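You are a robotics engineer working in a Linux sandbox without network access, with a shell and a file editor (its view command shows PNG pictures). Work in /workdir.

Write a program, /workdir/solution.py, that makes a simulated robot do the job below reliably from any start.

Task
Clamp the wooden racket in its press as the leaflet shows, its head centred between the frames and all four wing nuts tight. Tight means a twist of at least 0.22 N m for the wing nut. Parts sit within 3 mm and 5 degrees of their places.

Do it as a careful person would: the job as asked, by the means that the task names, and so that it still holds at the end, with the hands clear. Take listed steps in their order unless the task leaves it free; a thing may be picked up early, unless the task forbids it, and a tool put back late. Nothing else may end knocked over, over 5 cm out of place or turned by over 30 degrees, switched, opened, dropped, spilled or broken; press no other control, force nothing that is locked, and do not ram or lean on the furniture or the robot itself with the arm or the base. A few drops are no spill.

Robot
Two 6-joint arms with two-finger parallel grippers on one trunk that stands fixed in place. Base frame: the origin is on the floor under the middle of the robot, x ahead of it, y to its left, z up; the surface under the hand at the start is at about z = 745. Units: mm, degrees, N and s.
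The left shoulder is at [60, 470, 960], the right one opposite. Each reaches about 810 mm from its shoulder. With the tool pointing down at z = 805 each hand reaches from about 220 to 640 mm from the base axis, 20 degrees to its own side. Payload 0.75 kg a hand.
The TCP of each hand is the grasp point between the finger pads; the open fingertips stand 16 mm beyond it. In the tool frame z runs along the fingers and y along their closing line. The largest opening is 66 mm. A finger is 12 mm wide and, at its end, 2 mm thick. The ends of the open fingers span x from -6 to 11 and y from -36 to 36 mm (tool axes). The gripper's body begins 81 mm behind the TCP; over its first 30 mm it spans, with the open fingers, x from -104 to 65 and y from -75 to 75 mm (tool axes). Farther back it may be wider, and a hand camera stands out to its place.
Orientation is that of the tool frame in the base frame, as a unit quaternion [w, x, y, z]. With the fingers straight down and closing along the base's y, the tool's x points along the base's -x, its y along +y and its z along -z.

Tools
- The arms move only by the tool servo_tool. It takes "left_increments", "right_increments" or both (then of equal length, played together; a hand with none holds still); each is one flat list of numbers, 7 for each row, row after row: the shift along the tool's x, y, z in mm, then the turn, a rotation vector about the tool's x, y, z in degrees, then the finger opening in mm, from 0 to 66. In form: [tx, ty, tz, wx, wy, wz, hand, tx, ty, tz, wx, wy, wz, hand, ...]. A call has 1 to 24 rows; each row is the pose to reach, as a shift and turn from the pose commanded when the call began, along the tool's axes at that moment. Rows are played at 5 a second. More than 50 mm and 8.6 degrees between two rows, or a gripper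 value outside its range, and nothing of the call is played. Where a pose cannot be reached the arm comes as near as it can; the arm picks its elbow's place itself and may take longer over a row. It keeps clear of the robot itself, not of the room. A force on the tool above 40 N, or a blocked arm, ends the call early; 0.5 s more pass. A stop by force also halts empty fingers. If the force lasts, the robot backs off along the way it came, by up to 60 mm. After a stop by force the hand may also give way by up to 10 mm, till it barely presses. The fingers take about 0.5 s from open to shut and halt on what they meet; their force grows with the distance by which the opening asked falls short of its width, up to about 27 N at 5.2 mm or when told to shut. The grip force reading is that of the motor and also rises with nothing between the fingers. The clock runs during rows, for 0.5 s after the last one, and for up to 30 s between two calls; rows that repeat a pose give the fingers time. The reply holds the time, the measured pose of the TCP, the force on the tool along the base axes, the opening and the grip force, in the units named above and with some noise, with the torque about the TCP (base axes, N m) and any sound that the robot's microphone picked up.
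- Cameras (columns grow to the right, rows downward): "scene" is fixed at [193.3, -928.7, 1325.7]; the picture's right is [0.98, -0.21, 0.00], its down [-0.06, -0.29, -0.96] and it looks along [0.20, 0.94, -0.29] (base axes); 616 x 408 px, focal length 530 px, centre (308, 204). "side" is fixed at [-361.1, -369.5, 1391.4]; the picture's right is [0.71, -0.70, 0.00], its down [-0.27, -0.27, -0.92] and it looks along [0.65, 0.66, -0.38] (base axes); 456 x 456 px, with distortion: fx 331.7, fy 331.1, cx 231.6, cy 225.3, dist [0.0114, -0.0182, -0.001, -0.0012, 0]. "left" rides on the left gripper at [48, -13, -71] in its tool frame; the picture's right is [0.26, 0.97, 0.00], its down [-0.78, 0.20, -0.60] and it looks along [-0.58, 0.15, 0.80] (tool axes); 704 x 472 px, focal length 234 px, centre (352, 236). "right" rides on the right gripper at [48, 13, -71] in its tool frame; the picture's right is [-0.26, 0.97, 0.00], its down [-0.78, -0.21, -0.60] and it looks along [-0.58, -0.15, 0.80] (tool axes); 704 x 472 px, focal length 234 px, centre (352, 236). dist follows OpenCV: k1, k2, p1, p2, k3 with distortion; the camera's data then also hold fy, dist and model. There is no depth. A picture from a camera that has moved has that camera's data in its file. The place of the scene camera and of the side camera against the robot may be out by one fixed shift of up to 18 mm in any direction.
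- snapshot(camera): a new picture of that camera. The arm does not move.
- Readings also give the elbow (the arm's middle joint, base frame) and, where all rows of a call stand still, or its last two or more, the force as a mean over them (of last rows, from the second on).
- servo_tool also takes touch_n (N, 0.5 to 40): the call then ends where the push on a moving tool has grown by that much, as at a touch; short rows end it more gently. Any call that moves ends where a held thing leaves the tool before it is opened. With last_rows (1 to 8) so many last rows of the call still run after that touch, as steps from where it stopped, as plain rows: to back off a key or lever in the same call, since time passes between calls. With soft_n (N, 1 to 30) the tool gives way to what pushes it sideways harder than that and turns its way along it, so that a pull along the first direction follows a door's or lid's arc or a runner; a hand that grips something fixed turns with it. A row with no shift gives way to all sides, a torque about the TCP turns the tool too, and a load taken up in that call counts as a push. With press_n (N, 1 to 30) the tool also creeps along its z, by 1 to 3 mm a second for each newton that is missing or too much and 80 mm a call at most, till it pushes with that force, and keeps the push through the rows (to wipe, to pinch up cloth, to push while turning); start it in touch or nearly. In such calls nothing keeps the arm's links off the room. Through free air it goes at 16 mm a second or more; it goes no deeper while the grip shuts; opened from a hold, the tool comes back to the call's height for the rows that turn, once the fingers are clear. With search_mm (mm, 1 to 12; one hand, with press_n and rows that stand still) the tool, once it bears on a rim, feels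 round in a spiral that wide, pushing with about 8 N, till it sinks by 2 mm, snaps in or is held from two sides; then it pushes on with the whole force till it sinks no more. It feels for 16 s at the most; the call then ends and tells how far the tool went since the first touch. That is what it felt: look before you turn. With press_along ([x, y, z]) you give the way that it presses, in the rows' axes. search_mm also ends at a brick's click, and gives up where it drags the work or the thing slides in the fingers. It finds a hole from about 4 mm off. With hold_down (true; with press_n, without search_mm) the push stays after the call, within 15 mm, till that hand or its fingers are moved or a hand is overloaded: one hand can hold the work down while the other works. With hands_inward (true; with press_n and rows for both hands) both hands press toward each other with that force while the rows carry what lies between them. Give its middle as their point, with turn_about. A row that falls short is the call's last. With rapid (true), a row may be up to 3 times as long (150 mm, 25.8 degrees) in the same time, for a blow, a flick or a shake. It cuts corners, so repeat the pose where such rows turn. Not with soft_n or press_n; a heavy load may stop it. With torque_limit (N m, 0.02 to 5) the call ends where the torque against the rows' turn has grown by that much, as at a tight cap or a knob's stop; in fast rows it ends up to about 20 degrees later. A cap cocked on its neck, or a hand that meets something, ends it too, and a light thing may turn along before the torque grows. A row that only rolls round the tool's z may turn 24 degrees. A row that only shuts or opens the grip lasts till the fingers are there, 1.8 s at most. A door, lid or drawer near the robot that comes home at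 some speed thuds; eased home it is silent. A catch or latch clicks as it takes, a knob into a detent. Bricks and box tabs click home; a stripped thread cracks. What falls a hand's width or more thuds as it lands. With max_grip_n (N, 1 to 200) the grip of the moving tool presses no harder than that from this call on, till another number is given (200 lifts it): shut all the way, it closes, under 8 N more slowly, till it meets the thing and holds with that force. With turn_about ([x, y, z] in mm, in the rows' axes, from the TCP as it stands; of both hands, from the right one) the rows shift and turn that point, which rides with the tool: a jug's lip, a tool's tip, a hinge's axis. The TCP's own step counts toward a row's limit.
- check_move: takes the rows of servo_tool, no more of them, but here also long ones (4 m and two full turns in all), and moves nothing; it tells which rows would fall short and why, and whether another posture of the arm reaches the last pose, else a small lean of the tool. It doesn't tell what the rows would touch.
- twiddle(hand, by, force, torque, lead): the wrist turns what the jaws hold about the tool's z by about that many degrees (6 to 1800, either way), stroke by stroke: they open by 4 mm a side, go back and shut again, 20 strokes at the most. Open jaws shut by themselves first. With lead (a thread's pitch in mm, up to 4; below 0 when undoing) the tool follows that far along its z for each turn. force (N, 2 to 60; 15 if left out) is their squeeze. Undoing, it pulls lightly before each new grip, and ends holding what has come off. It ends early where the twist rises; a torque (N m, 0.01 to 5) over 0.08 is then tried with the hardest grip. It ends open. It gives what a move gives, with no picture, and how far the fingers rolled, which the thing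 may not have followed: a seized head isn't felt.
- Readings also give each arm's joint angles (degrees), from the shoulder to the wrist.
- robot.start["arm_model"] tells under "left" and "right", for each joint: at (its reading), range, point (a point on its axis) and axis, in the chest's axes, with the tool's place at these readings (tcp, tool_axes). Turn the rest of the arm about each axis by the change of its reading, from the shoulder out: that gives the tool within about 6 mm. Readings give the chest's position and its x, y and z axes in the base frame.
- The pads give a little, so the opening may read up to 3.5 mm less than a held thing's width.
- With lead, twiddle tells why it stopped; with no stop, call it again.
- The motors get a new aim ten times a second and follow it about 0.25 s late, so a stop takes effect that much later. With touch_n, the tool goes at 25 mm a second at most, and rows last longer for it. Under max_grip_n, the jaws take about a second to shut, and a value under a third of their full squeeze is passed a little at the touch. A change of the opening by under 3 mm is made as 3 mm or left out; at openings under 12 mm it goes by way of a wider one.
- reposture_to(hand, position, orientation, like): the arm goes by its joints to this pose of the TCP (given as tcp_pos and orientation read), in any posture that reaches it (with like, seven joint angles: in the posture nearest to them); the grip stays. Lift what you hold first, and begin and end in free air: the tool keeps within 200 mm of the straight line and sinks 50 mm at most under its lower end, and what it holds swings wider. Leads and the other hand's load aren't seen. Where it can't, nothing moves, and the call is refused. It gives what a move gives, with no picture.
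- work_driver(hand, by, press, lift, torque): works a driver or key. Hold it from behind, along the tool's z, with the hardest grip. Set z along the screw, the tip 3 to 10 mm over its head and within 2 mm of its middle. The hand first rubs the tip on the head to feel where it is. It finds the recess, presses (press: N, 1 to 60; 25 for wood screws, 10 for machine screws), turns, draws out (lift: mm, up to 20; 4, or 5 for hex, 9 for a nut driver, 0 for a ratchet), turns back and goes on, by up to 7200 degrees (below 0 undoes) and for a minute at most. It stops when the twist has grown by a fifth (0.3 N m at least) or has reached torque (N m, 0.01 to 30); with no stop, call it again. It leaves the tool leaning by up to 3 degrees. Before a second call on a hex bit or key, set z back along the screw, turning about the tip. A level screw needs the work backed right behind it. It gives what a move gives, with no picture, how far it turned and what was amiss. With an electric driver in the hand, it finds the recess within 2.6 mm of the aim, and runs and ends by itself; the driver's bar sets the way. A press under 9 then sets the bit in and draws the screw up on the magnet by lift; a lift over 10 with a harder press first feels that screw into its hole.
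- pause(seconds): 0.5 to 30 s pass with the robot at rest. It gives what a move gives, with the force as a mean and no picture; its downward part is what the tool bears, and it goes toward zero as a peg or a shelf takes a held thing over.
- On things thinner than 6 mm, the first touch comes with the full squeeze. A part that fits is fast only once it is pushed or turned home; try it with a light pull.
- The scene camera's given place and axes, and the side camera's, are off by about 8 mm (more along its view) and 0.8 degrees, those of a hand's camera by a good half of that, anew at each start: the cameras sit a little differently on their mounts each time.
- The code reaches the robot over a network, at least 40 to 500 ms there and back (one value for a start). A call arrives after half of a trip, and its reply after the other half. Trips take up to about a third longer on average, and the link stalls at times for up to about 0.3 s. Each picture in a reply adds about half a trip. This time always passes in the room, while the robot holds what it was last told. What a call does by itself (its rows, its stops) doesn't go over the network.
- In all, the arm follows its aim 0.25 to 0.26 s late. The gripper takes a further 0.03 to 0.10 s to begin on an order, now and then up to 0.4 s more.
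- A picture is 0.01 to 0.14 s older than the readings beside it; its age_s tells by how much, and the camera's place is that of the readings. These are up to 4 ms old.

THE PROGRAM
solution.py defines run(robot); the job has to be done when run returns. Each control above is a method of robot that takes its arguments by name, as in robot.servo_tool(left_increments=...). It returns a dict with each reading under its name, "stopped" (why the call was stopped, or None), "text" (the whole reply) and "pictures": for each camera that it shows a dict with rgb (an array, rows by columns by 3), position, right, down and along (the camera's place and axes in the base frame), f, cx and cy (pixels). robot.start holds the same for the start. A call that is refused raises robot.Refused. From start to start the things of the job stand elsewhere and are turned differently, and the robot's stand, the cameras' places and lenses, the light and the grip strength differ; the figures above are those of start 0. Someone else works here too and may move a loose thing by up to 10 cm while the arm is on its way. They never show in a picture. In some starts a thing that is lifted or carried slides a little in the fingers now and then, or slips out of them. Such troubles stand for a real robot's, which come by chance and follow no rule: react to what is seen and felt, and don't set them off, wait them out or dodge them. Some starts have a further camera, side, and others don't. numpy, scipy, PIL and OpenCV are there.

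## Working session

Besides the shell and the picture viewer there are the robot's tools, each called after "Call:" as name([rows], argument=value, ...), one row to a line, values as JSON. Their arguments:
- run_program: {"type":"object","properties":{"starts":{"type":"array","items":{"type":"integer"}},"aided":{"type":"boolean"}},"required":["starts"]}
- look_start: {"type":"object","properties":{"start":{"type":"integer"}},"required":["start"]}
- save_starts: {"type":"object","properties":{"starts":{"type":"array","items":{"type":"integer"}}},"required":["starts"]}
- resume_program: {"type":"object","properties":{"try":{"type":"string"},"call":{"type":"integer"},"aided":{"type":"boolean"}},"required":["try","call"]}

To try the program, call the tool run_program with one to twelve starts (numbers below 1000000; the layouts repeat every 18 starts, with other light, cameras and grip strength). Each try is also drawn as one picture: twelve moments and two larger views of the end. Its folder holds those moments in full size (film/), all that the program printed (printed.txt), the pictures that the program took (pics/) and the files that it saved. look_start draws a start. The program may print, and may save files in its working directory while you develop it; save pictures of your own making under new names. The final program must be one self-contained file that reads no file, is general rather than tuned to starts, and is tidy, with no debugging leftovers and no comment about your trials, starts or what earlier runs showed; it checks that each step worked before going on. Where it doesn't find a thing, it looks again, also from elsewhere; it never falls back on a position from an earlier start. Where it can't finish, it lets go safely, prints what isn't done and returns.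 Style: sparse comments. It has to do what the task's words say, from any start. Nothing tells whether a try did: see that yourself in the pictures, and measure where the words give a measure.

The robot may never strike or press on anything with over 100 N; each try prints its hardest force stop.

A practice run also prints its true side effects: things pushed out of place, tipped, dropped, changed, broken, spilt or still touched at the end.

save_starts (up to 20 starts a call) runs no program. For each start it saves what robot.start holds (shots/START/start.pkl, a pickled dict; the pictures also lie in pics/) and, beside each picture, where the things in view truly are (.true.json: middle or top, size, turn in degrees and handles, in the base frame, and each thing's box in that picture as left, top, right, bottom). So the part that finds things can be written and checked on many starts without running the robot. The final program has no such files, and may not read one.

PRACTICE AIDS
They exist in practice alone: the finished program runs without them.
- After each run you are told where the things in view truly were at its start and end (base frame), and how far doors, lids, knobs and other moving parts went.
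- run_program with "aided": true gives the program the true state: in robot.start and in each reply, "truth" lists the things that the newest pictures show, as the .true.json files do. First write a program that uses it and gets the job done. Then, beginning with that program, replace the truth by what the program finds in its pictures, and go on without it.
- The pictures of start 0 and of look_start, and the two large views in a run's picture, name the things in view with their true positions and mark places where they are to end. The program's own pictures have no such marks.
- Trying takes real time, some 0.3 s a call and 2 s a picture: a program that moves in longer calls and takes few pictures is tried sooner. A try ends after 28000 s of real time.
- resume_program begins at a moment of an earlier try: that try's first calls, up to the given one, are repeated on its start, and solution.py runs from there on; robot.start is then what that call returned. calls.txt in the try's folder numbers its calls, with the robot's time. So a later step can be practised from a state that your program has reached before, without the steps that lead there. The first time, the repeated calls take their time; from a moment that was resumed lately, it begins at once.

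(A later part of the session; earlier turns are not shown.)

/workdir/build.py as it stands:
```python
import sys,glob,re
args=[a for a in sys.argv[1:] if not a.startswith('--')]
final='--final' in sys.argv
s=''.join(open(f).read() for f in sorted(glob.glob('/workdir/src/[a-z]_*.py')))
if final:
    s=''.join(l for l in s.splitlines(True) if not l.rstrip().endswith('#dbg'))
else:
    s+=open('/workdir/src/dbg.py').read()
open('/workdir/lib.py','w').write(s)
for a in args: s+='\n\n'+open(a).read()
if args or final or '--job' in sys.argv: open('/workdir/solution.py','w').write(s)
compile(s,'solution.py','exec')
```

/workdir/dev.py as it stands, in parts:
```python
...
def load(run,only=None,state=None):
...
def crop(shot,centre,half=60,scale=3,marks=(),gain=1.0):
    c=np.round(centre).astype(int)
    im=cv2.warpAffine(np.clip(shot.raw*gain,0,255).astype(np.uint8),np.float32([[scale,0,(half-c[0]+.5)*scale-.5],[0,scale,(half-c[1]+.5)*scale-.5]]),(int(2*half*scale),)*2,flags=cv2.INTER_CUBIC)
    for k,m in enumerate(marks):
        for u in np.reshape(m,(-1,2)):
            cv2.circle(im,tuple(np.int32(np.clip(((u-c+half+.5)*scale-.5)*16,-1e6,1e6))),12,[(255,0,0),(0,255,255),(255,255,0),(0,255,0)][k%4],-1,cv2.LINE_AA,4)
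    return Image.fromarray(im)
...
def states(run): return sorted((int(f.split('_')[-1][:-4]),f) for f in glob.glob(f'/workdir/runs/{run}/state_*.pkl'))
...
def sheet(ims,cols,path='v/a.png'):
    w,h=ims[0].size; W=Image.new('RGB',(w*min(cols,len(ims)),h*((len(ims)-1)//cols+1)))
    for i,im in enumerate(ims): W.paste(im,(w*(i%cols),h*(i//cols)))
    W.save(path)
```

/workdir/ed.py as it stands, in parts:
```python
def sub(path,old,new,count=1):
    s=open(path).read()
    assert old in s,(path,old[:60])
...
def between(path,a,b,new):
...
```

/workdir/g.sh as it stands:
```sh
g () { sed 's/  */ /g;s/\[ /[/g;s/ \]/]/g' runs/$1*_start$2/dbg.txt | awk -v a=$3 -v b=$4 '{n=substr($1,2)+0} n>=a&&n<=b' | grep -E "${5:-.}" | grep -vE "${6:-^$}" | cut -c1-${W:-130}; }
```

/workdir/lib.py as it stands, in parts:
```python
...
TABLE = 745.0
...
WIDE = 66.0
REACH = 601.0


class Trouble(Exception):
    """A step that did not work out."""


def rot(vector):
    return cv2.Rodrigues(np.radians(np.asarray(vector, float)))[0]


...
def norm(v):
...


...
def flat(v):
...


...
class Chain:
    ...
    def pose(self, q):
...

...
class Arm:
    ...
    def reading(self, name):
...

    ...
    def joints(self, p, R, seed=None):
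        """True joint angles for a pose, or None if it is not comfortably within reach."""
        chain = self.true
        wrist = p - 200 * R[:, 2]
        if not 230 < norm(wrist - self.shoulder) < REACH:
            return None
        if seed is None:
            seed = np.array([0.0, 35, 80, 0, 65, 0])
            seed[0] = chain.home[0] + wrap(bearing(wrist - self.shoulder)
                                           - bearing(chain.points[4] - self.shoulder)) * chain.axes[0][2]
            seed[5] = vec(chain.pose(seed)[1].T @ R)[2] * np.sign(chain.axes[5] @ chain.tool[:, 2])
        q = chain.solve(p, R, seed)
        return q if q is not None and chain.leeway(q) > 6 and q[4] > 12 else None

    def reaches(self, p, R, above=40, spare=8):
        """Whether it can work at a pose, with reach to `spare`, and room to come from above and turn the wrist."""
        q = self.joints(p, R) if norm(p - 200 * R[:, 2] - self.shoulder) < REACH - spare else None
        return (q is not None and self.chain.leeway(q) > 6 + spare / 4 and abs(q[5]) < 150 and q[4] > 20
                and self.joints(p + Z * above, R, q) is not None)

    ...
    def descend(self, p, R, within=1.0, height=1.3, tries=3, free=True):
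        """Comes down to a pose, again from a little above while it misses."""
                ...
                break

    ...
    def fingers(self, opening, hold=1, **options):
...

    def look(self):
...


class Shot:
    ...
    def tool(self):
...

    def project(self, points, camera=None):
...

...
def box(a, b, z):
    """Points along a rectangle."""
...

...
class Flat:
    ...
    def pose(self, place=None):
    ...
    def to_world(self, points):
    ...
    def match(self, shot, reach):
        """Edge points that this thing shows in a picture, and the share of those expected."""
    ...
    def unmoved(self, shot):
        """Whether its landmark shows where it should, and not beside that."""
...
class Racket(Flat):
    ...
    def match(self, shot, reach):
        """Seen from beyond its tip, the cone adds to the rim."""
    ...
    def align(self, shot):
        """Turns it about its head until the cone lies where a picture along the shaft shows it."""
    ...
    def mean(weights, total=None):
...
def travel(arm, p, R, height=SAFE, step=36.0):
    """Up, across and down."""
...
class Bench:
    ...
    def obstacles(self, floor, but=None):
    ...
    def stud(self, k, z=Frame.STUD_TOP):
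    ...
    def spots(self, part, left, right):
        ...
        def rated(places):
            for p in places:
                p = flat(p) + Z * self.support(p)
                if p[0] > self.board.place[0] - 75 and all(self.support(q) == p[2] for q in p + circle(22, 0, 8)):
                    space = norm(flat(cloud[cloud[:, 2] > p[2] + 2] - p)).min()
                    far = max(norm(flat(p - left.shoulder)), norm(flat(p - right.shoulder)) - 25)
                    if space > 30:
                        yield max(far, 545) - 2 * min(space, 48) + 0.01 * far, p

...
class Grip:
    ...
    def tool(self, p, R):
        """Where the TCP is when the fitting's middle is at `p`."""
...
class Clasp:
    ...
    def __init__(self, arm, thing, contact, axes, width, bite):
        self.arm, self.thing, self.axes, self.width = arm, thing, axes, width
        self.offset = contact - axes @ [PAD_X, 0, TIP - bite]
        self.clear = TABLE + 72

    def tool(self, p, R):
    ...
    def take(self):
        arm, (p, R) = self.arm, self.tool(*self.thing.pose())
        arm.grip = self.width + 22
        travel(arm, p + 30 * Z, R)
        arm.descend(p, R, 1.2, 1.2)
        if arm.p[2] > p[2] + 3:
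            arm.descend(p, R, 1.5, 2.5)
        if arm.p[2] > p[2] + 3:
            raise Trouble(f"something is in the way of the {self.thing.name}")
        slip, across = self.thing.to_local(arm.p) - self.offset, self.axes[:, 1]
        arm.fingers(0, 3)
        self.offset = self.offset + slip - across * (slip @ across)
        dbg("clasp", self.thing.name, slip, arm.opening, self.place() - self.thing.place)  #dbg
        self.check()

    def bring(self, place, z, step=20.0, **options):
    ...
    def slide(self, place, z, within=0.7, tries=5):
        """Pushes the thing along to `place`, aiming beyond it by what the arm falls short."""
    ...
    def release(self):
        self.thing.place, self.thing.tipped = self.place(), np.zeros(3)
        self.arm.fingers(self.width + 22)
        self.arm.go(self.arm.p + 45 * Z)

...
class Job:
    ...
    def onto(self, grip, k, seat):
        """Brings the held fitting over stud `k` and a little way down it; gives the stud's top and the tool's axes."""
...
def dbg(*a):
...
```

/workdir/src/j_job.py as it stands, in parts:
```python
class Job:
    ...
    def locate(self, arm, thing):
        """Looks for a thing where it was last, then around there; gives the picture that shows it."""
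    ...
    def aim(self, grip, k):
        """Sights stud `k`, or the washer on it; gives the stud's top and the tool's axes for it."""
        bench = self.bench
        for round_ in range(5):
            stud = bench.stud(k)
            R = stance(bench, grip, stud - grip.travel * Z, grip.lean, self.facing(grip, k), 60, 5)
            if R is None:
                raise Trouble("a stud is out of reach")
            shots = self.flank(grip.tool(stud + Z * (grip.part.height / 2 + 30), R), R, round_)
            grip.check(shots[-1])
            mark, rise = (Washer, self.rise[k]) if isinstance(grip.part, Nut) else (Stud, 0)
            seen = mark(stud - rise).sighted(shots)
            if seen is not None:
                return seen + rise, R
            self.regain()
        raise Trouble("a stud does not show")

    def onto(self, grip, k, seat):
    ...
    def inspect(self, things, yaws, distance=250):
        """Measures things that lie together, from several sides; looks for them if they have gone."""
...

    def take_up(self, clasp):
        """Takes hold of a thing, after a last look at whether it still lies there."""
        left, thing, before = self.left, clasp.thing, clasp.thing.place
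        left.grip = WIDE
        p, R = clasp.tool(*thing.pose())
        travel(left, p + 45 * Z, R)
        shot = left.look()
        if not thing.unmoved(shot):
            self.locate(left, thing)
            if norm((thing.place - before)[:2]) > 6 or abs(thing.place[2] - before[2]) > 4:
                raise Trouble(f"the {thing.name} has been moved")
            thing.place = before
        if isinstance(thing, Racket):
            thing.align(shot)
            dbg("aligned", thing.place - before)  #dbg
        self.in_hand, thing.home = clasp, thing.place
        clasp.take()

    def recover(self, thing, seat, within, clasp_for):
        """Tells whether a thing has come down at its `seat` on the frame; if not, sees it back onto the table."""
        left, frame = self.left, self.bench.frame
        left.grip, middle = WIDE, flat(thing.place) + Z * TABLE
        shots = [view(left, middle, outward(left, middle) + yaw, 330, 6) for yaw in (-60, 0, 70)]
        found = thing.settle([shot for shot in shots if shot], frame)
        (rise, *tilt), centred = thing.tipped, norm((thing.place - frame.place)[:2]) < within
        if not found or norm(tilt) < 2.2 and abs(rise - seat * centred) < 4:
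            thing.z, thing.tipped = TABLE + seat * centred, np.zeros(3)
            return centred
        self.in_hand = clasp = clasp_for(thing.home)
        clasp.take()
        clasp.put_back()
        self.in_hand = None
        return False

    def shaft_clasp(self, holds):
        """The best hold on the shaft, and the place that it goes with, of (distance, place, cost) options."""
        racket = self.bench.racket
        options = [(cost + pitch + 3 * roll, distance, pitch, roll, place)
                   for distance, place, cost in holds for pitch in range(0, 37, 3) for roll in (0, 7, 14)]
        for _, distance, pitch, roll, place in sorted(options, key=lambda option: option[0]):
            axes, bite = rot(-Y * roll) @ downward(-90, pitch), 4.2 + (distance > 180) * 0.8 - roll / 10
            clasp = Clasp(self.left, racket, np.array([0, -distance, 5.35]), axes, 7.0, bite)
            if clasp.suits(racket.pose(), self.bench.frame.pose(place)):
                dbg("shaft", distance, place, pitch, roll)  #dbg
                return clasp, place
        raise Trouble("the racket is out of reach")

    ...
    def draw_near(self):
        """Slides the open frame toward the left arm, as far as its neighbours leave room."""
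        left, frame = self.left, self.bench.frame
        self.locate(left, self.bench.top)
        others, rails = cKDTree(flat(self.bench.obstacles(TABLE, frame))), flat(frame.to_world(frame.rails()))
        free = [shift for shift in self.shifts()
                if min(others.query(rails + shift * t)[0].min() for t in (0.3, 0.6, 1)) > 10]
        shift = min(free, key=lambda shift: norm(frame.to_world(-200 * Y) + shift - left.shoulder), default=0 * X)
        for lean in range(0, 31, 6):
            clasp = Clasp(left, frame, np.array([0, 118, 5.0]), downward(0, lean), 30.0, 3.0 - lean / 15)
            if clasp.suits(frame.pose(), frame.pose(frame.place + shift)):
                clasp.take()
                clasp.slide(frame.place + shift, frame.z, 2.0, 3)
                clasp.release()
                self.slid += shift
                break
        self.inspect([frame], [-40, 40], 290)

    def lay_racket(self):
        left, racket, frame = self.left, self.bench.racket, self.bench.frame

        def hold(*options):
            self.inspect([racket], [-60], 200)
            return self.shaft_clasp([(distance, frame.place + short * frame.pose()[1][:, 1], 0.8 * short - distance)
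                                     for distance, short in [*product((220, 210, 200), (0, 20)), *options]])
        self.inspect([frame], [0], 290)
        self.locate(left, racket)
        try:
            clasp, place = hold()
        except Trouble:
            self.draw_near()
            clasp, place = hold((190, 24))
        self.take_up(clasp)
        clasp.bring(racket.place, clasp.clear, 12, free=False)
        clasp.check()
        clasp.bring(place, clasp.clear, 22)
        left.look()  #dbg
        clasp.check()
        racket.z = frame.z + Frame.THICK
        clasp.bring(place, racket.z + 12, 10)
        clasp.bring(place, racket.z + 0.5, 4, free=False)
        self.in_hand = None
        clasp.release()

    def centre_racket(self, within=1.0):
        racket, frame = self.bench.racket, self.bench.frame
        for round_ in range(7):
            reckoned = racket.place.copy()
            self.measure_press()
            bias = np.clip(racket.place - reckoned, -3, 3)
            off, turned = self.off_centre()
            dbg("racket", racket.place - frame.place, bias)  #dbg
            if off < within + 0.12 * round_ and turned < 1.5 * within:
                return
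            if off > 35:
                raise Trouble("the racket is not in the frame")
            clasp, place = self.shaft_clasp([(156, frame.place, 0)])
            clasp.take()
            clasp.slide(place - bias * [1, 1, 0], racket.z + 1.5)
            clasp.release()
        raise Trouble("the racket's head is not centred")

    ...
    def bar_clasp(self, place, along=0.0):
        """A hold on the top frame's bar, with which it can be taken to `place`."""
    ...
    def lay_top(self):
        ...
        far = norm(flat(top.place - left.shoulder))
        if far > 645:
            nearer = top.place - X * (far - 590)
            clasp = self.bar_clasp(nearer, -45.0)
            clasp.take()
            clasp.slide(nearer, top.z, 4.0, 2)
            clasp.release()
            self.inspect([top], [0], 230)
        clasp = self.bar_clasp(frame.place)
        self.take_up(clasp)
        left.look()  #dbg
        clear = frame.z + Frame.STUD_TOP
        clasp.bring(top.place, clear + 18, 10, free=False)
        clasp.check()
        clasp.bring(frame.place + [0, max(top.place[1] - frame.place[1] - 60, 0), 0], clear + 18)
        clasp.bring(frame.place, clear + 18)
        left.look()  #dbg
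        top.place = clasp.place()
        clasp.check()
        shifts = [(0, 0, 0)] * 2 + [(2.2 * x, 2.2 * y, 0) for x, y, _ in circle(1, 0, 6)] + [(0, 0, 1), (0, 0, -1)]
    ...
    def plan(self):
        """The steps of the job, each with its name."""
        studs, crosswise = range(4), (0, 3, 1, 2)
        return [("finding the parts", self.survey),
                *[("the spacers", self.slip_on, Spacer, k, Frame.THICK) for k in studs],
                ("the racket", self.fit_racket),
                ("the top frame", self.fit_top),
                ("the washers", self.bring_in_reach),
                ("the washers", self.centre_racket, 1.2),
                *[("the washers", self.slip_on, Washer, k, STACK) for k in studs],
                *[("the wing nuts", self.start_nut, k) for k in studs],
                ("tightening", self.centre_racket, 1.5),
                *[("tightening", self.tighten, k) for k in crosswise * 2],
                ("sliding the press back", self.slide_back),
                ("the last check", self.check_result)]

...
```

```bash
cd /workdir && . ./g.sh; W=190 g 046 201 920 1005 'sighted|washer|onto'; cat > an49.py <<'E'
from dev import *
run='046_start201'
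job,shots=load(run+'/',only=range(919,1070),state=states(run)[15][1])
print(list(shots))
ims=[]
for n in [927,931,936,948,952,957,969,975,980,992]:
    s=shots[n]; p,R=s.tool()
    ims.append(crop(s,s.project(p+R@[2,0,12]),60,3))
sheet(ims,5)
E
python3 an49.py
```

```text
[927] washer [-1.24 -0.39 0.] 0.78
[927] washer [0.52 -0.19 0.] 0.77
[927] sighted [-0.01 0.91 -2.81] 1.83
[931] onto wing nut 2 (0 0) [-0.2 -0.1 2.98] [-0.41 -1.63 2.69]
[936] washer [-1.12 -0.38 0.] 0.76
[936] washer [1.42 -0.67 0.] 0.75
[936] sighted [0.55 1.3 -4.26] 3.28
[948] onto wing nut 2 (0 0) [0.27 -0.57 4.66] [0.36 -3.28 3.79]
[952] onto wing nut 2 (-1.30 0) [-0.35 -0.2 3.62] [-1.08 -0.44 2.2]
[957] washer [-3.37 0.63 0.] 0.80
[957] washer [-1.79 0.66 0.] 0.78
[957] sighted [-2.37 1.84 -2.68] 1.42
[969] onto wing nut 2 (0 1.40) [-1.91 0.74 0.66] [-1.74 -0.83 -2.44]
[975] onto wing nut 2 (1.40 0) [-0.04 0.58 4.1] [-0.5 -3.57 3.65]
[980] washer [-4.35 2.59 0.] 0.77
[980] washer [-2.45 2.34 0.] 0.77
[980] sighted [-3.27 3.98 -3.38] 1.93
[992] onto wing nut 2 (0 0) [-0.15 -2.2 7.28] [-0.32 -3.84 6.08]
[1004] onto wing nut 2 (0 -1.40) [-0.04 -2.37 6.14] [-0.13 -3.42 5.41]
[921, 925, 927, 931, 934, 936, 948, 952, 955, 957, 969, 975, 978, 980, 992, 1004, 1007, 1009, 1013, 1017, 1020, 1022, 1034, 1038, 1041, 1043, 1055, 1067]
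```

View /workdir/v/a.png

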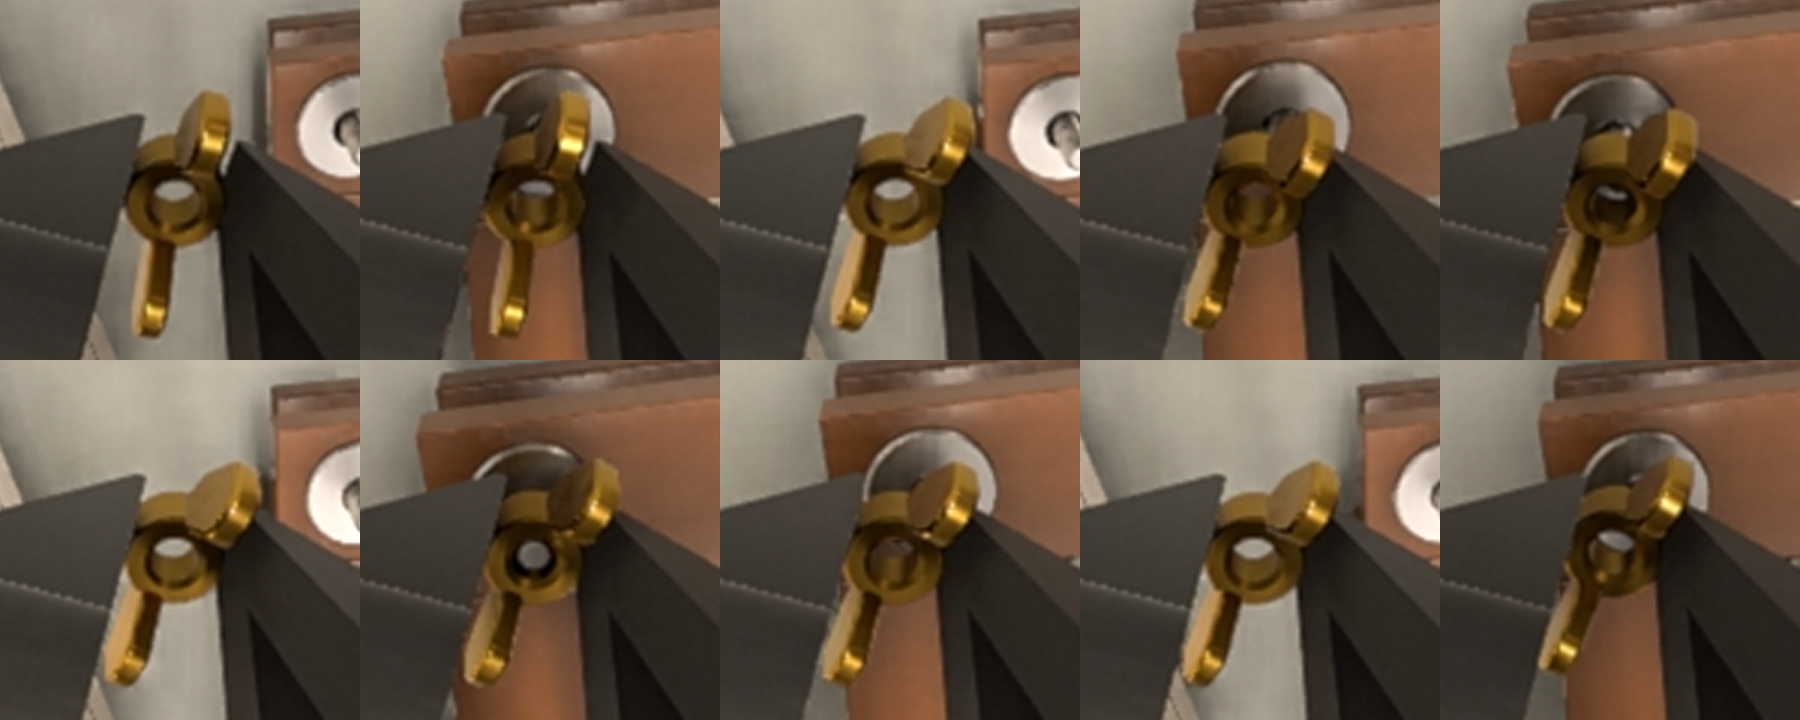

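```bash
cd /workdir && cat > an50.py <<'E'
import glob,re,numpy as np
rows=[]
num=lambda s:[float(v) for v in s.split()]
for f in sorted(glob.glob('runs/04[156]_*/dbg.txt')+glob.glob('runs/038_*/dbg.txt')):
    last=None;k=0;prev=None
    for l in open(f):
        m=re.match(r'\[(\d+)\] sighted \[([^\]]*)\] (\S+)',l)
        if m: last=num(m[2])+[float(m[3])]
        m=re.match(r'\[(\d+)\] onto (spacer|washer|wing nut) (\d) (.*?) \[([^\]]*)\] \[([^\]]*)\]',l)
        if m:
            key=(m[2],m[3]); k=k+1 if key==prev else 0; prev=key
            rows.append((f,m[2],int(m[3]),k,*last,*num(m[5]),*num(m[6])))
import pickle; pickle.dump(rows,open('/tmp/onto.pkl','wb'))
for kind in ('spacer','washer','wing nut'):
    R=np.array([r[2:] for r in rows if r[1]==kind])
    first=R[R[:,1]==0]
    ok=(first[:,11]<-3.6)&(np.hypot(first[:,9],first[:,10])<2.4)
    print(kind,len(first),'first ok',ok.mean().round(2),'tries',len(R)/len(first),'dz pct',np.percentile(first[:,4],[2,10,50,90,98]).round(1))
    for lo,hi in ((-9,-3),(-3,-2),(-2,-1),(-1,0),(0,1),(1,9)):
        s=(R[:,4]>=lo)&(R[:,4]<hi); f=(first[:,4]>=lo)&(first[:,4]<hi)
        z=R[s,11]
        if s.any(): print('   dz',lo,hi,'n',s.sum(),'first ok',ok[f].mean().round(2) if f.any() else None,'sunk(ok)',np.percentile(z[z<-3.6],[10,50,90]).round(1) if (z<-3.6).any() else None,'others',np.sort(z[z>=-3.6]).round(1)[:25])
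E
python3 an50.py
```

```text
spacer 192 first ok 0.92 tries 1.1041666666666667 dz pct [-3.  -2.  -0.7  0.1  0.4]
   dz -9 -3 n 5 first ok 1.0 sunk(ok) [-7.2 -6.6 -6.3] others []
   dz -3 -2 n 15 first ok 0.93 sunk(ok) [-7.9 -6.9 -6.4] others [1.4]
   dz -2 -1 n 50 first ok 0.89 sunk(ok) [-8.  -6.6 -5.7] others [-1.  -0.6  0.1  0.8  1.4  1.5]
   dz -1 0 n 112 first ok 0.9 sunk(ok) [-7.8 -6.6 -5.3] others [-2.8 -1.9 -1.5 -1.2 -1.   0.2  0.3  0.4  0.7  1.1  1.4  1.7  2. ]
   dz 0 1 n 29 first ok 1.0 sunk(ok) [-8.  -6.6 -6.1] others []
   dz 1 9 n 1 first ok 1.0 sunk(ok) [-6.1 -6.1 -6.1] others []
washer 187 first ok 0.91 tries 1.1229946524064172 dz pct [-3.5 -2.4 -1.2 -0.3  0.2]
   dz -9 -3 n 13 first ok 0.62 sunk(ok) [-7.  -6.5 -4.5] others [-1.1 -0.8]
   dz -3 -2 n 33 first ok 0.88 sunk(ok) [-8.1 -6.7 -6. ] others [-2.8 -1.8 -1.   0.5]
   dz -2 -1 n 91 first ok 0.91 sunk(ok) [-7.6 -6.6 -5.7] others [-2.4 -2.  -1.6 -1.4 -1.2 -0.8 -0.2  0.5  1.   1.7]
   dz -1 0 n 67 first ok 0.98 sunk(ok) [-7.6 -6.6 -5.7] others [-0.3]
   dz 0 1 n 6 first ok 0.83 sunk(ok) [-6.3 -6.1 -5.3] others [-1.9]
wing nut 182 first ok 0.84 tries 1.4230769230769231 dz pct [-2.9 -2.  -0.8  0.   0.9]
   dz -9 -3 n 7 first ok 0.67 sunk(ok) [-6.3 -5.8 -5.2] others [-0.7  2.2  3.8  5.4  6.1]
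   dz -3 -2 n 32 first ok 0.89 sunk(ok) [-6.9 -5.8 -4.6] others [-2.5 -2.5 -2.4 -2.4 -1.5 -0.1  0.2  2.7  3.   3.6  7. ]
   dz -2 -1 n 66 first ok 0.81 sunk(ok) [-6.9 -6.  -4.9] others [-3.6 -2.7 -2.3 -2.  -1.7 -1.7 -1.5 -1.2 -1.1 -1.  -1.  -0.9 -0.7 -0.5
 -0.1 -0. ]
   dz -1 0 n 112 first ok 0.85 sunk(ok) [-7.1 -6.4 -5.5] others [-3.  -2.8 -2.7 -2.4 -2.4 -2.4 -2.4 -2.3 -2.2 -2.2 -2.1 -2.  -1.9 -1.8
 -1.7 -1.6 -1.6 -1.6 -1.6 -1.6 -1.4 -1.4 -1.3 -1.2 -1.2]
   dz 0 1 n 34 first ok 0.85 sunk(ok) [-7.3 -6.7 -5.8] others [-3.  -2.8 -2.7 -2.4 -2.2 -2.  -1.6 -1.1 -0.8 -0.1 -0. ]
   dz 1 9 n 8 first ok 0.67 sunk(ok) [-7.5 -6.1 -4.4] others [-3.6 -2.8 -2.2]
```

```bash
cd /workdir && . ./g.sh; for x in "202 55" "204 50" "205 115" "207 130" "208 246" "210 135"; do set -- $x; echo "== $1"; W=250 g 046 $1 0 $(( $2 + 32 )) 'scan|close|TROUBLE' | sed 's/win\[[^]]*\][^ ]*//g;s/was\[[^]]*\][^ ]*//g;s/  */ /g' | tail -6; done; W=170 g 046 202 455 520 'scan|close|shut|held|TROUBLE|staged|onto'
```

```text
== 202
[55] close spacer [285.18 -93.6 758.75] [-2.16 -13.39 0.] 0.00 0.01 grip left 285.00 6
[55] TROUBLE slip_on the spacer is no longer there
[67] scan spa[432 -221 755]/42:0.75 spa[432 -116 755]/42:0.75 spa[281 -119 759]/0:0.72 was[329 -62 7
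[74] scan spa[432 -221 755]/42:0.75 spa[432 -116 755]/42:0.75 spa[257 -79 759]/0:0.72 spa[281 -119 75
[79] close spacer [256.06 -78.07 758.75] [-0.97 1.11 0.] 0.00 0.67 grip left 180.00 0
[84] close spacer [256.65 -77.88 758.75] [0.59 0.19 0.] 0.00 0.78 grip left 15.00 0
== 204
[46] scan spa[408 -82 750]/0:0.80 spa[397 84 750]/0:0.79 spa[407 -41 750]/0:0.77 spa[209 -47 759]/0:0.72 w
[50] close spacer [385.76 81.02 749.75] [-10.79 -2.56 0.] 0.00 0.00 grip left 315.00 0
[50] TROUBLE slip_on the spacer is no longer there
[62] scan spa[413 156 750]/0:0.83 spa[407 -41 750]/0:0.81 spa[408 -82 750]/0:0.71 win
[70] scan spa[209 -48 759]/0:0.63 spa[412 156 750]/0:0.85 spa[408 -81 750]/0:0.75 win
[73] close spacer [411.93 156.52 749.75] [-0.28 0.98 0.] 0.00 0.84 grip left 315.00 0
== 205
[89] close spacer [329.73 -55.5 758.75] [-0.06 0.14 0.] 0.00 0.80 grip left 300.00 6
[115] close spacer [370.11 -118.87 763.55] [20.52 -2.26 4.8] 42.00 0.09 grip left 300.00 24
[115] TROUBLE slip_on the spacer is no longer there
[127] scan spa[540 -56 750]/0:0.79 spa[333 -25 759]/0:0.73 
[134] scan spa[540 -58 750]/0:0.84 spa[333 -26 759]/0:0.67 
[138] close spacer [332.87 -25.76 758.75] [-0.29 -0.24 0.] 0.00 0.80 grip left 300.00 9
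== 207
[102] close spacer [303.84 46.84 749.75] [-0.73 1.83 0.] 0.00 0.75 grip left 300.00 0
[130] close spacer [321.34 -215.61 758.75] [-3.17 -15.16 0.] 0.00 0.07 grip right 45.00 0
[130] TROUBLE slip_on the spacer is no longer there
[141] scan spa[474 -29 755]/42:0.70 spa[308 -108 759]/0:0.66 
[148] scan spa[474 -30 755]/42:0.60 was[372 -27 764
[151] close spacer [473.95 -30.48 754.55] [-0.45 -0.86 0.] 42.00 0.76 grip right 8.00 18
== 208
[223] close spacer [508.93 -201.26 749.75] [-0.13 -0.65 0.] 0.00 0.86 grip right 30.00 0
[246] close spacer [308.02 14.88 749.75] [3.81 1.28 0.] 0.00 0.00 grip left 300.00 6
[246] TROUBLE slip_on the spacer is no longer there
[258] scan 
[265] scan spa[299 98 750]/0:0.86 
[269] close spacer [298.29 97.66 749.75] [-0.96 0.13 0.] 0.00 0.76 grip left 300.00 6
== 210
[87] close spacer [312.11 -179.62 758.75] [-0.39 1.38 0.] 0.00 0.73 grip right 45.00 0
[106] close spacer [304.38 -15.87 758.75] [-0.09 0.73 0.] 0.00 0.80 grip left 300.00 0
[135] close spacer [474.27 -45.57 754.] [-0.38 -7.01 -0.55] 90.00 0.13 grip right 184.00 -8
[135] TROUBLE slip_on the spacer is no longer there
[147] scan spa[531 -161 750]/0:0.83 spa[540 -93 750]/0:0.82 
[150] close spacer [539.84 -93.97 749.75] [-0.62 -0.87 0.] 0.00 0.71 grip right 30.00 12
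[456] held washer 20.90 [0.56 0.35 0.22 0.28 0.15] [0.14 0. 0.08]
[461] held washer 20.90 [0.6 0.35 0.33 0.28 0.12] [0.32 -0.03 0.19]
[467] onto washer 0 (0 0) [0.05 -0.28 4.16] [-0.74 -0.11 -7.19]
[469] held washer 20.90 [0.63 0.41 0.29 0.37 0.28] [0. 0.11 -0.01]
[478] close washer [328.86 -118.73 763.5] [-0.18 -0.28 0.] 0.00 0.73 grip left 270.00 24
[484] shut [0.53 -0.91 -0.53] 20.90
[486] held washer 20.90 [0.59 0.3 0.19 0.23 0.19] [-0.53 0.74 -0.41]
[491] held washer 20.90 [0.62 0.42 0.29 0.25 0.29] [0.3 0.15 0.15]
[497] onto washer 1 (0 0) [-0.26 -0.13 2.34] [0.44 0.15 -6.81]
[499] held washer 20.90 [0.31 0.15 0.32 0.09 0.37] [-1.95 0.77 -1.24]
[499] TROUBLE slip_on the washer has turned in the fingers
```

```bash
cd /workdir && for d in runs/046_* runs/045_*; do echo -n "$(basename $d | cut -c10-) "; grep -E "REL|CHECKPOINT (5|6|7|8|17|25|26) " $d/dbg.txt | sed 's/  */ /g;s/\[ /[/g;s/ \]/]/g' | python3 -c "
import sys,re
o=[]
for l in sys.stdin:
    m=re.search(r'racket \[(\S+) (\S+) (\S+)\]',l)
    if 'CHECK' in l: o.append('|')
    else: o.append('%.1f/%.1f'%((float(m[1])**2+float(m[2])**2)**.5,float(m[3])))
print(' '.join(o))"; done
```

```text
200 0.8/0.0 | 0.4/-0.1 | 0.8/0.5 0.8/0.5 | 0.9/0.5 | 1.6/0.7 1.3/0.0 | | 2.3/0.1 1.6/0.1 1.8/0.2 | 1.7/0.2
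201 16.4/0.5 3.2/-0.1 0.2/-0.1 | 0.4/-0.1 | 1.2/-0.1 | 1.1/-0.2 | 3.4/1.6 1.0/1.6 | | 1.4/1.5 1.4/1.4 | 1.3/1.5
202 1.4/0.2 2.0/0.5 0.5/0.2 | 1.3/0.2 | 3.2/1.5 3.3/1.4 | 3.3/1.5 2.2/1.3 0.1/1.0 | 0.7/0.9 | | 0.6/0.9 0.8/0.9 0.6/0.8 | 0.5/0.9
203 0.5/-0.1 | 1.3/-0.0 | | 0.8/-0.1 | 0.7/0.0 | | 0.6/0.0 | 0.7/-0.0
204 
205 1.9/0.0 0.9/0.0 | 1.3/0.0 | 1.6/-0.1 | 1.4/-0.1 0.9/0.2 | 1.6/0.5 1.3/-0.3 | | 1.2/-0.2 1.1/-0.3 1.1/-0.2 1.2/-0.3 | 1.2/-0.2
206 1.8/0.2 2.1/0.1 2.0/0.1 0.7/0.1 | 0.4/-0.0 | | 0.6/0.0 | 0.3/0.5 | | 0.3/0.4 | 0.3/0.4
207 0.9/-0.2 | 1.0/-0.2 | 1.0/0.3 1.0/0.3 1.0/0.3 | 0.8/0.3 | 1.5/0.6 | | 1.2/0.5 1.3/0.5 | 1.2/0.6
208 20.8/0.1 1.2/0.2 1.3/-0.2 0.2/0.1 | 0.4/0.0 | 0.8/0.0 | 0.7/0.0 | 1.5/0.3 1.3/-0.3 | | 0.9/-0.2 0.8/-0.3 | 0.9/-0.2
209 2.4/0.0 3.3/0.4 0.9/0.1 | 1.1/0.1 | | 1.1/0.1 | 2.0/0.1 0.5/-0.6 | | 0.6/-0.4 | 0.6/-0.4
210 0.6/-0.0 | 0.1/-0.0 | 0.7/-0.1 | 0.6/-0.1 | 1.3/0.1 | | 1.1/0.1 1.3/0.1 | 1.1/0.0
211 1.1/0.1 2.1/-0.0 0.7/0.1 | 1.5/0.1 | 1.9/0.2 | 2.1/0.2 1.5/0.3 0.9/0.7 | 1.8/1.0 1.3/-0.1 | | 2.0/-0.2 1.8/-0.2 | 1.5/-0.1
102 1.6/-0.1 0.7/-0.0 | 0.3/0.1 | 0.8/-0.1 | 0.9/-0.0 | 2.3/0.2 0.8/-0.4 | | 0.5/-0.4 0.6/-0.4 | 0.7/-0.4
111 15.3/0.1 1.9/0.1 0.2/-0.3 | 0.2/-0.3 | 1.6/0.2 | 1.7/0.1 1.3/0.3 1.0/-0.2 | 1.7/0.7 1.6/0.2 | | 2.1/0.2 2.2/0.2 2.0/0.2 | 2.2/0.2
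114 1.6/-0.3 0.5/-0.1 | 0.4/-0.1 | | 0.4/-0.1 | 0.6/-0.3 | | 0.4/-0.2 | 0.5/-0.3
120 0.6/0.1 | 0.2/0.2 | 1.1/0.2 0.8/0.2 | 0.7/0.3 | 1.8/0.3 2.0/-0.2 0.9/-0.0 | | 0.7/-0.1 0.7/-0.1 0.7/-0.1 | 0.6/-0.1
121 3.2/-0.1 1.3/-0.1 2.2/0.1 2.2/0.1 1.3/-0.0 2.2/-0.3 0.7/0.1 | 0.7/0.1 | 0.9/0.2 | 0.9/0.2 | 1.2/0.4 | | 0.7/0.3 0.7/0.3 | 0.7/0.3
123 3.3/-0.1 2.9/-0.0 1.5/-0.2 0.8/-0.2 | 1.0/-0.3 | 1.2/0.0 | 1.2/0.0 | 1.1/0.1 | | 1.1/0.0 1.0/0.1 1.1/0.1 | 1.1/0.1
126 1.7/0.2 2.5/-0.0 1.2/0.1 | 0.8/0.1 | 0.9/0.4 | 0.8/0.5 | 1.8/0.6 2.2/-0.4 0.9/0.0 | | 1.2/-0.0 1.1/0.0 1.2/-0.0 | 1.1/0.1
130 0.8/-0.0 | 0.6/-0.1 | 0.2/0.1 0.5/-0.2 | 0.5/-0.1 | 1.8/0.3 1.2/-0.4 | | 0.6/-0.2 0.6/-0.2 0.5/-0.2 | 0.7/-0.2
133 2.0/-0.0 1.7/-0.3 1.3/0.1 1.1/-0.4 | 1.1/-0.4 | 0.4/-0.1 | 0.3/-0.1 | 1.1/0.1 | | 0.7/-0.0 0.8/-0.0 | 0.8/0.0
147 15.4/0.3 3.3/-0.3 0.5/-0.3 | 0.7/-0.4 | 1.8/-0.4 1.7/-0.5 | 1.8/-0.4 2.3/0.0 0.9/-0.5 | 1.6/0.3 0.6/-0.3 | | 0.3/-0.2 0.2/-0.3 | 0.3/-0.2
148 1.0/0.0 | 1.3/-0.0 | 2.0/-0.2 | 2.1/-0.2 0.4/-0.2 | 1.6/0.0 1.2/-0.1 | | 1.6/-0.4 1.4/-0.2 | 1.4/-0.2
153 2.0/0.0 0.8/0.0 | 1.4/0.0 | 2.0/0.1 1.9/0.1 1.9/0.1 | 1.9/0.1 0.6/-0.0 | 0.7/0.0 0.7/-0.2 0.7/-0.2
```

```bash
cd /workdir && cat > an51.py <<'E'
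import glob,re,numpy as np
num=lambda s:np.array([float(v) for v in s.split()])
seqs=[]
for f in sorted(glob.glob('runs/04[156]_*/dbg.txt')+glob.glob('runs/038_*/dbg.txt')):
    cur=[];ph=0;miss=None
    for l in open(f):
        m=re.match(r'\[(\d+)\] slide \[([^\]]*)\]',l)
        if m: miss=num(m[2])
        m=re.match(r'\[(\d+)\] racket \[([^\]]*)\] \[([^\]]*)\]',l)
        if m: cur.append((num(m[2]),num(m[3]),miss))
        m=re.search(r'CHECKPOINT (\d+)|TROUBLE',l)
        if m:
            if cur: seqs.append((m[1],cur))
            cur=[]
for ph in ('5','8','17'):
    S=[c for p,c in seqs if p==ph]
    b0=np.array([(c[0][1],c[1][1]) for c in S if len(c)>1]); b1=np.array([(c[i][1],c[i+1][1]) for c in S for i in range(1,len(c)-1)])
    allb=np.array([c[i][1] for c in S for i in range(1,len(c))]); allm=np.array([c[i][2] for c in S for i in range(1,len(c))]); prev=np.array([c[i-1][0] for c in S for i in range(1,len(c))])
    cc=lambda a,b:np.round([np.corrcoef(a[:,k],b[:,k])[0,1] for k in range(3)],2)
    print(ph,len(S),'rounds',np.mean([len(c) for c in S]).round(2),'bias mean',allb.mean(0).round(2),'sd',allb.std(0).round(2),'miss sd',allm.std(0).round(2),'corr0',cc(b0[:,0],b0[:,1]),'corr1',cc(b1[:,0],b1[:,1]) if len(b1)>3 else None,len(b1))
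    small=np.abs(prev[:,:2]).max(1)<6
    print('    bias vs offset slope',[np.polyfit(prev[small,k],allb[small,k],1).round(2) for k in range(3)],cc(prev[small],allb[small]))
E
python3 an51.py
```

```text
5 47 rounds 2.47 bias mean [ 0.59 -0.06  0.08] sd [0.76 0.3  0.14] miss sd [0.73 0.55 0.16] corr0 [0.73 0.15 0.38] corr1 [ 0.7  -0.05  0.39] 34
    bias vs offset slope [array([0.13, 0.51]), array([ 0.  , -0.08]), array([0.2 , 0.07])] [0.24 0.   0.36]
8 47 rounds 1.51 bias mean [ 0.11 -0.02  0.26] sd [1.15 0.38 0.4 ] miss sd [0.52 0.42 0.17] corr0 [-0.3  -0.53  0.14] corr1 [0.96 0.14 0.91] 7
    bias vs offset slope [array([0.7, 0.4]), array([0.14, 0.13]), array([0.74, 0.09])] [0.86 0.22 0.8 ]
17 45 rounds 1.93 bias mean [ 0.8   0.03 -0.03] sd [0.96 0.39 0.36] miss sd [0.44 0.59 0.16] corr0 [ 0.47 -0.36  0.21] corr1 [ 0.48 -0.28  0.3 ] 16
    bias vs offset slope [array([0.38, 0.51]), array([-0.09, -0.08]), array([ 0.37, -0.14])] [ 0.52 -0.27  0.47]
```

```bash
cd /workdir && cat > e19.py <<'E'
from ed import *
sub(A,'''class Trouble(Exception):
    """A step that did not work out."""
''','''class Trouble(Exception):
    """A step that did not work out."""


class OutOfReach(Trouble):
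    """No pose of the arm suits the step."""
''')
sub(A,"REACH = 601.0\n","FOLDED, REACH = 230.0, 601.0\n")
sub(A,"        if not 230 < norm(wrist - self.shoulder) < REACH:","        if not FOLDED < norm(wrist - self.shoulder) < REACH:")
sub(A,"        q = self.joints(p, R) if norm(p - 200 * R[:, 2] - self.shoulder) < REACH - spare else None\n",
 "        stretch = norm(p - 200 * R[:, 2] - self.shoulder)\n        q = self.joints(p, R) if FOLDED + spare / 2 < stretch < REACH - spare else None\n")
between(J,"    def take_up(self, clasp):","    def recover(",'''    def last_look(self, clasp):
        """A picture from above a hold, which shows that the thing still lies there."""
        left, thing, before = self.left, clasp.thing, clasp.thing.place
        left.grip = WIDE
        p, R = clasp.tool(*thing.pose())
        travel(left, p + 45 * Z, R)
        shot = left.look()
        if not thing.unmoved(shot):
            self.locate(left, thing)
            if norm((thing.place - before)[:2]) > 6 or abs(thing.place[2] - before[2]) > 6:
                raise Trouble(f"the {thing.name} has been moved")
            thing.place = before
        return shot

    def take_up(self, clasp):
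        self.in_hand, clasp.thing.home = clasp, clasp.thing.place
        clasp.take()

''')
sub(J,'        raise Trouble("the racket is out of reach")','        raise OutOfReach("the racket is out of reach")')
between(J,"    def lay_racket(self):","        self.take_up(clasp)\n        clasp.bring(racket.place",'''    def racket_hold(self, *further):
        """A hold on the shaft, and a place for the head in the frame or just short of it."""
        racket, frame = self.bench.racket, self.bench.frame
        holds = [(distance, frame.place + short * frame.pose()[1][:, 1], 0.8 * short - distance)
                 for distance, short in [*product((220, 210, 200), (0, 20)), *further]]
        self.inspect([racket], [-60], 200)
        racket.align(self.last_look(self.shaft_clasp(holds)[0]))
        return self.shaft_clasp(holds)

    def lay_racket(self):
        left, racket, frame = self.left, self.bench.racket, self.bench.frame
        self.inspect([frame], [0], 290)
        self.locate(left, racket)
        try:
            clasp, place = self.racket_hold()
        except OutOfReach:
            self.draw_near()
            clasp, place = self.racket_hold((190, 24))
''')
sub(J,'''        clasp = self.bar_clasp(frame.place)
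        self.take_up(clasp)
''','''        clasp = self.bar_clasp(frame.place)
        self.last_look(clasp)
        self.take_up(clasp)
''')
sub(J,'''        others, rails = cKDTree(flat(self.bench.obstacles(TABLE, frame))), flat(frame.to_world(frame.rails()))
''','''        fingers = self.bench.racket.to_world(box(11, 35, 0) - 215 * Y)
        others = cKDTree(flat(np.r_[self.bench.obstacles(TABLE, frame), fingers]))
        rails = flat(frame.to_world(frame.rails()))
''')
sub(F,'''        self.clear = TABLE + 72
''','''        self.clear, self.opening = TABLE + 72, width + (16 if width < 10 else 22)
''')
sub(F,"        arm.grip = self.width + 22\n        travel(arm, p + 30","        arm.grip = self.opening\n        travel(arm, p + 30")
sub(F,"        self.arm.fingers(self.width + 22)\n","        self.arm.fingers(self.opening)\n")
sub(F,'''        if arm.p[2] > p[2] + 3:
            arm.descend(p, R, 1.5, 2.5)
''','''        if 3 < arm.p[2] - p[2] and arm.reading("force")[2] < 10:
            arm.descend(p, R, 1.5, 2.5)
''')
sub(E,"yield max(far, 545) - 2 * min(space, 48) + 0.01 * far, p","yield max(far, 545) - 2 * min(space, 48) + 0.01 * far + 10 * (p[0] < 270), p")
sub(J,'''            if seen is not None:
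                return seen + rise, R
''','''            if seen is not None:
                top = seen + rise
                top[2] = stud[2] + np.interp(top[2] - stud[2], (-9, -1.5, 1, 9), (-3.5, -1.5, 1, 3.5))
                return top, R
''')
sub(J,'''            if off < within + 0.12 * round_ and turned < 1.5 * within:
''','''            slack = 0.12 * round_ + 0.4 * self.retries
            if off < min(within + slack, 2.8) and turned < 0.8 * within + 1.5 * slack:
''')
sub(J,"clasp.slide(place - bias * [1, 1, 0], racket.z + 1.5)","clasp.slide(place - bias * [1, 0.3, 0.7], racket.z + 1.5)")
sub(J,'("the washers", self.centre_racket, 1.2)','("the washers", self.centre_racket, 1.6)')
sub(J,'("tightening", self.centre_racket, 1.5)','("tightening", self.centre_racket, 1.15)')
E
python3 e19.py; python3 build.py; grep -n "take_up\|last_look" src/j_job.py; sed -n '/def draw_near/,/def centre_racket/p' src/j_job.py
```

```text
470:    def last_look(self, clasp):
484:    def take_up(self, clasp):
562:        racket.align(self.last_look(self.shaft_clasp(holds)[0]))
574:        self.take_up(clasp)
634:        self.last_look(clasp)
635:        self.take_up(clasp)
    def draw_near(self):
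        """Slides the open frame toward the left arm, as far as its neighbours leave room."""
        left, frame = self.left, self.bench.frame
        self.locate(left, self.bench.top)
        fingers = self.bench.racket.to_world(box(11, 35, 0) - 215 * Y)
        others = cKDTree(flat(np.r_[self.bench.obstacles(TABLE, frame), fingers]))
        rails = flat(frame.to_world(frame.rails()))
        free = [shift for shift in self.shifts()
                if min(others.query(rails + shift * t)[0].min() for t in (0.3, 0.6, 1)) > 10]
        shift = min(free, key=lambda shift: norm(frame.to_world(-200 * Y) + shift - left.shoulder), default=0 * X)
        for lean in range(0, 31, 6):
            clasp = Clasp(left, frame, np.array([0, 118, 5.0]), downward(0, lean), 30.0, 3.0 - lean / 15)
            if clasp.suits(frame.pose(), frame.pose(frame.place + shift)):
                clasp.take()
                clasp.slide(frame.place + shift, frame.z, 2.0, 3)
                clasp.release()
                self.slid += shift
                break
        self.inspect([frame], [-40, 40], 290)

    def racket_hold(self, *further):
        """A hold on the shaft, and a place for the head in the frame or just short of it."""
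        racket, frame = self.bench.racket, self.bench.frame
        holds = [(distance, frame.place + short * frame.pose()[1][:, 1], 0.8 * short - distance)
                 for distance, short in [*product((220, 210, 200), (0, 20)), *further]]
        self.inspect([racket], [-60], 200)
        racket.align(self.last_look(self.shaft_clasp(holds)[0]))
        return self.shaft_clasp(holds)

    def lay_racket(self):
        left, racket, frame = self.left, self.bench.racket, self.bench.frame
        self.inspect([frame], [0], 290)
        self.locate(left, racket)
        try:
            clasp, place = self.racket_hold()
        except OutOfReach:
            self.draw_near()
            clasp, place = self.racket_hold((190, 24))
        self.take_up(clasp)
        clasp.bring(racket.place, clasp.clear, 12, free=False)
        clasp.check()
        clasp.bring(place, clasp.clear, 22)
        left.look()  #dbg
        clasp.check()
        racket.z = frame.z + Frame.THICK
        clasp.bring(place, racket.z + 12, 10)
        clasp.bring(place, racket.z + 0.5, 4, free=False)
        self.in_hand = None
        clasp.release()

    def centre_racket(self, within=1.0):
```

```bash
cd /workdir && python3 build.py --final && python3 lint.py && wc -l solution.py && python3 build.py --job && wc -l solution.py && cat d.sh && ls
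```

```text
local rim_edge 465 {'outside'}
local confirmed 570 {'shot'}
local outline 617 {'eye'}
local check 1402 {'shot'}
def run
attrs set()
2278 solution.py
2394 solution.py
#!/bin/bash
# d.sh run [pattern] [exclude]
for f in /workdir/runs/$1*/dbg.txt; do echo "== $f" | cut -d/ -f4; sed 's/  */ /g;s/\[ /[/g;s/ \]/]/g' $f | grep -E "${2:-.}" | grep -vE "${3:-^$}" | cut -c1-${W:-200} | tail -${N:-400}; done
an0.py
an1.py
an10.py
an11.py
an12.py
an13.py
an14.py
an15.py
an16.py
an17.py
an18.py
an19.py
an2.py
an20.py
an21.py
an22.py
an23.py
an24.py
an25.py
an26.py
an27.py
an28.py
an29.py
an3.py
an30.py
an31.py
an32.py
an33.py
an34.py
an35.py
an36.py
an37.py
an38.py
an39.py
an4.py
an40.py
an41.py
an42.py
an43.py
an44.py
an45.py
an46.py
an47.py
an48.py
an49.py
an5.py
an50.py
an51.py
an6.py
an7.py
an8.py
an9.py
build.py
d.sh
dev.py
e1.py
e10.py
e11.py
e12.py
e13.py
e14.py
e15.py
e16.py
e17.py
e18.py
e19.py
e2.py
e3.py
e4.py
e5.py
e6.py
e7.py
e8.py
e9.py
ed.py
fit0.pkl
fit1.pkl
fit3.pkl
g.sh
held.pkl
lib.py
lint.py
mont.py
nl.py
pics
plot.py
runs
shots
solution.py
src
src_032
src_036
src_038
src_040
src_041
src_042
src_046
start0
t1.py
t2.py
t3.py
t4.py
t5.py
t_free.py
t_mc.py
t_mc2.py
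t_nut.py
t_off1.py
t_press.py
t_scan.py
t_top.py
test_a.py
test_b.py
test_c.py
test_d.py
tw.py
v
vis0.py
x0.py
```

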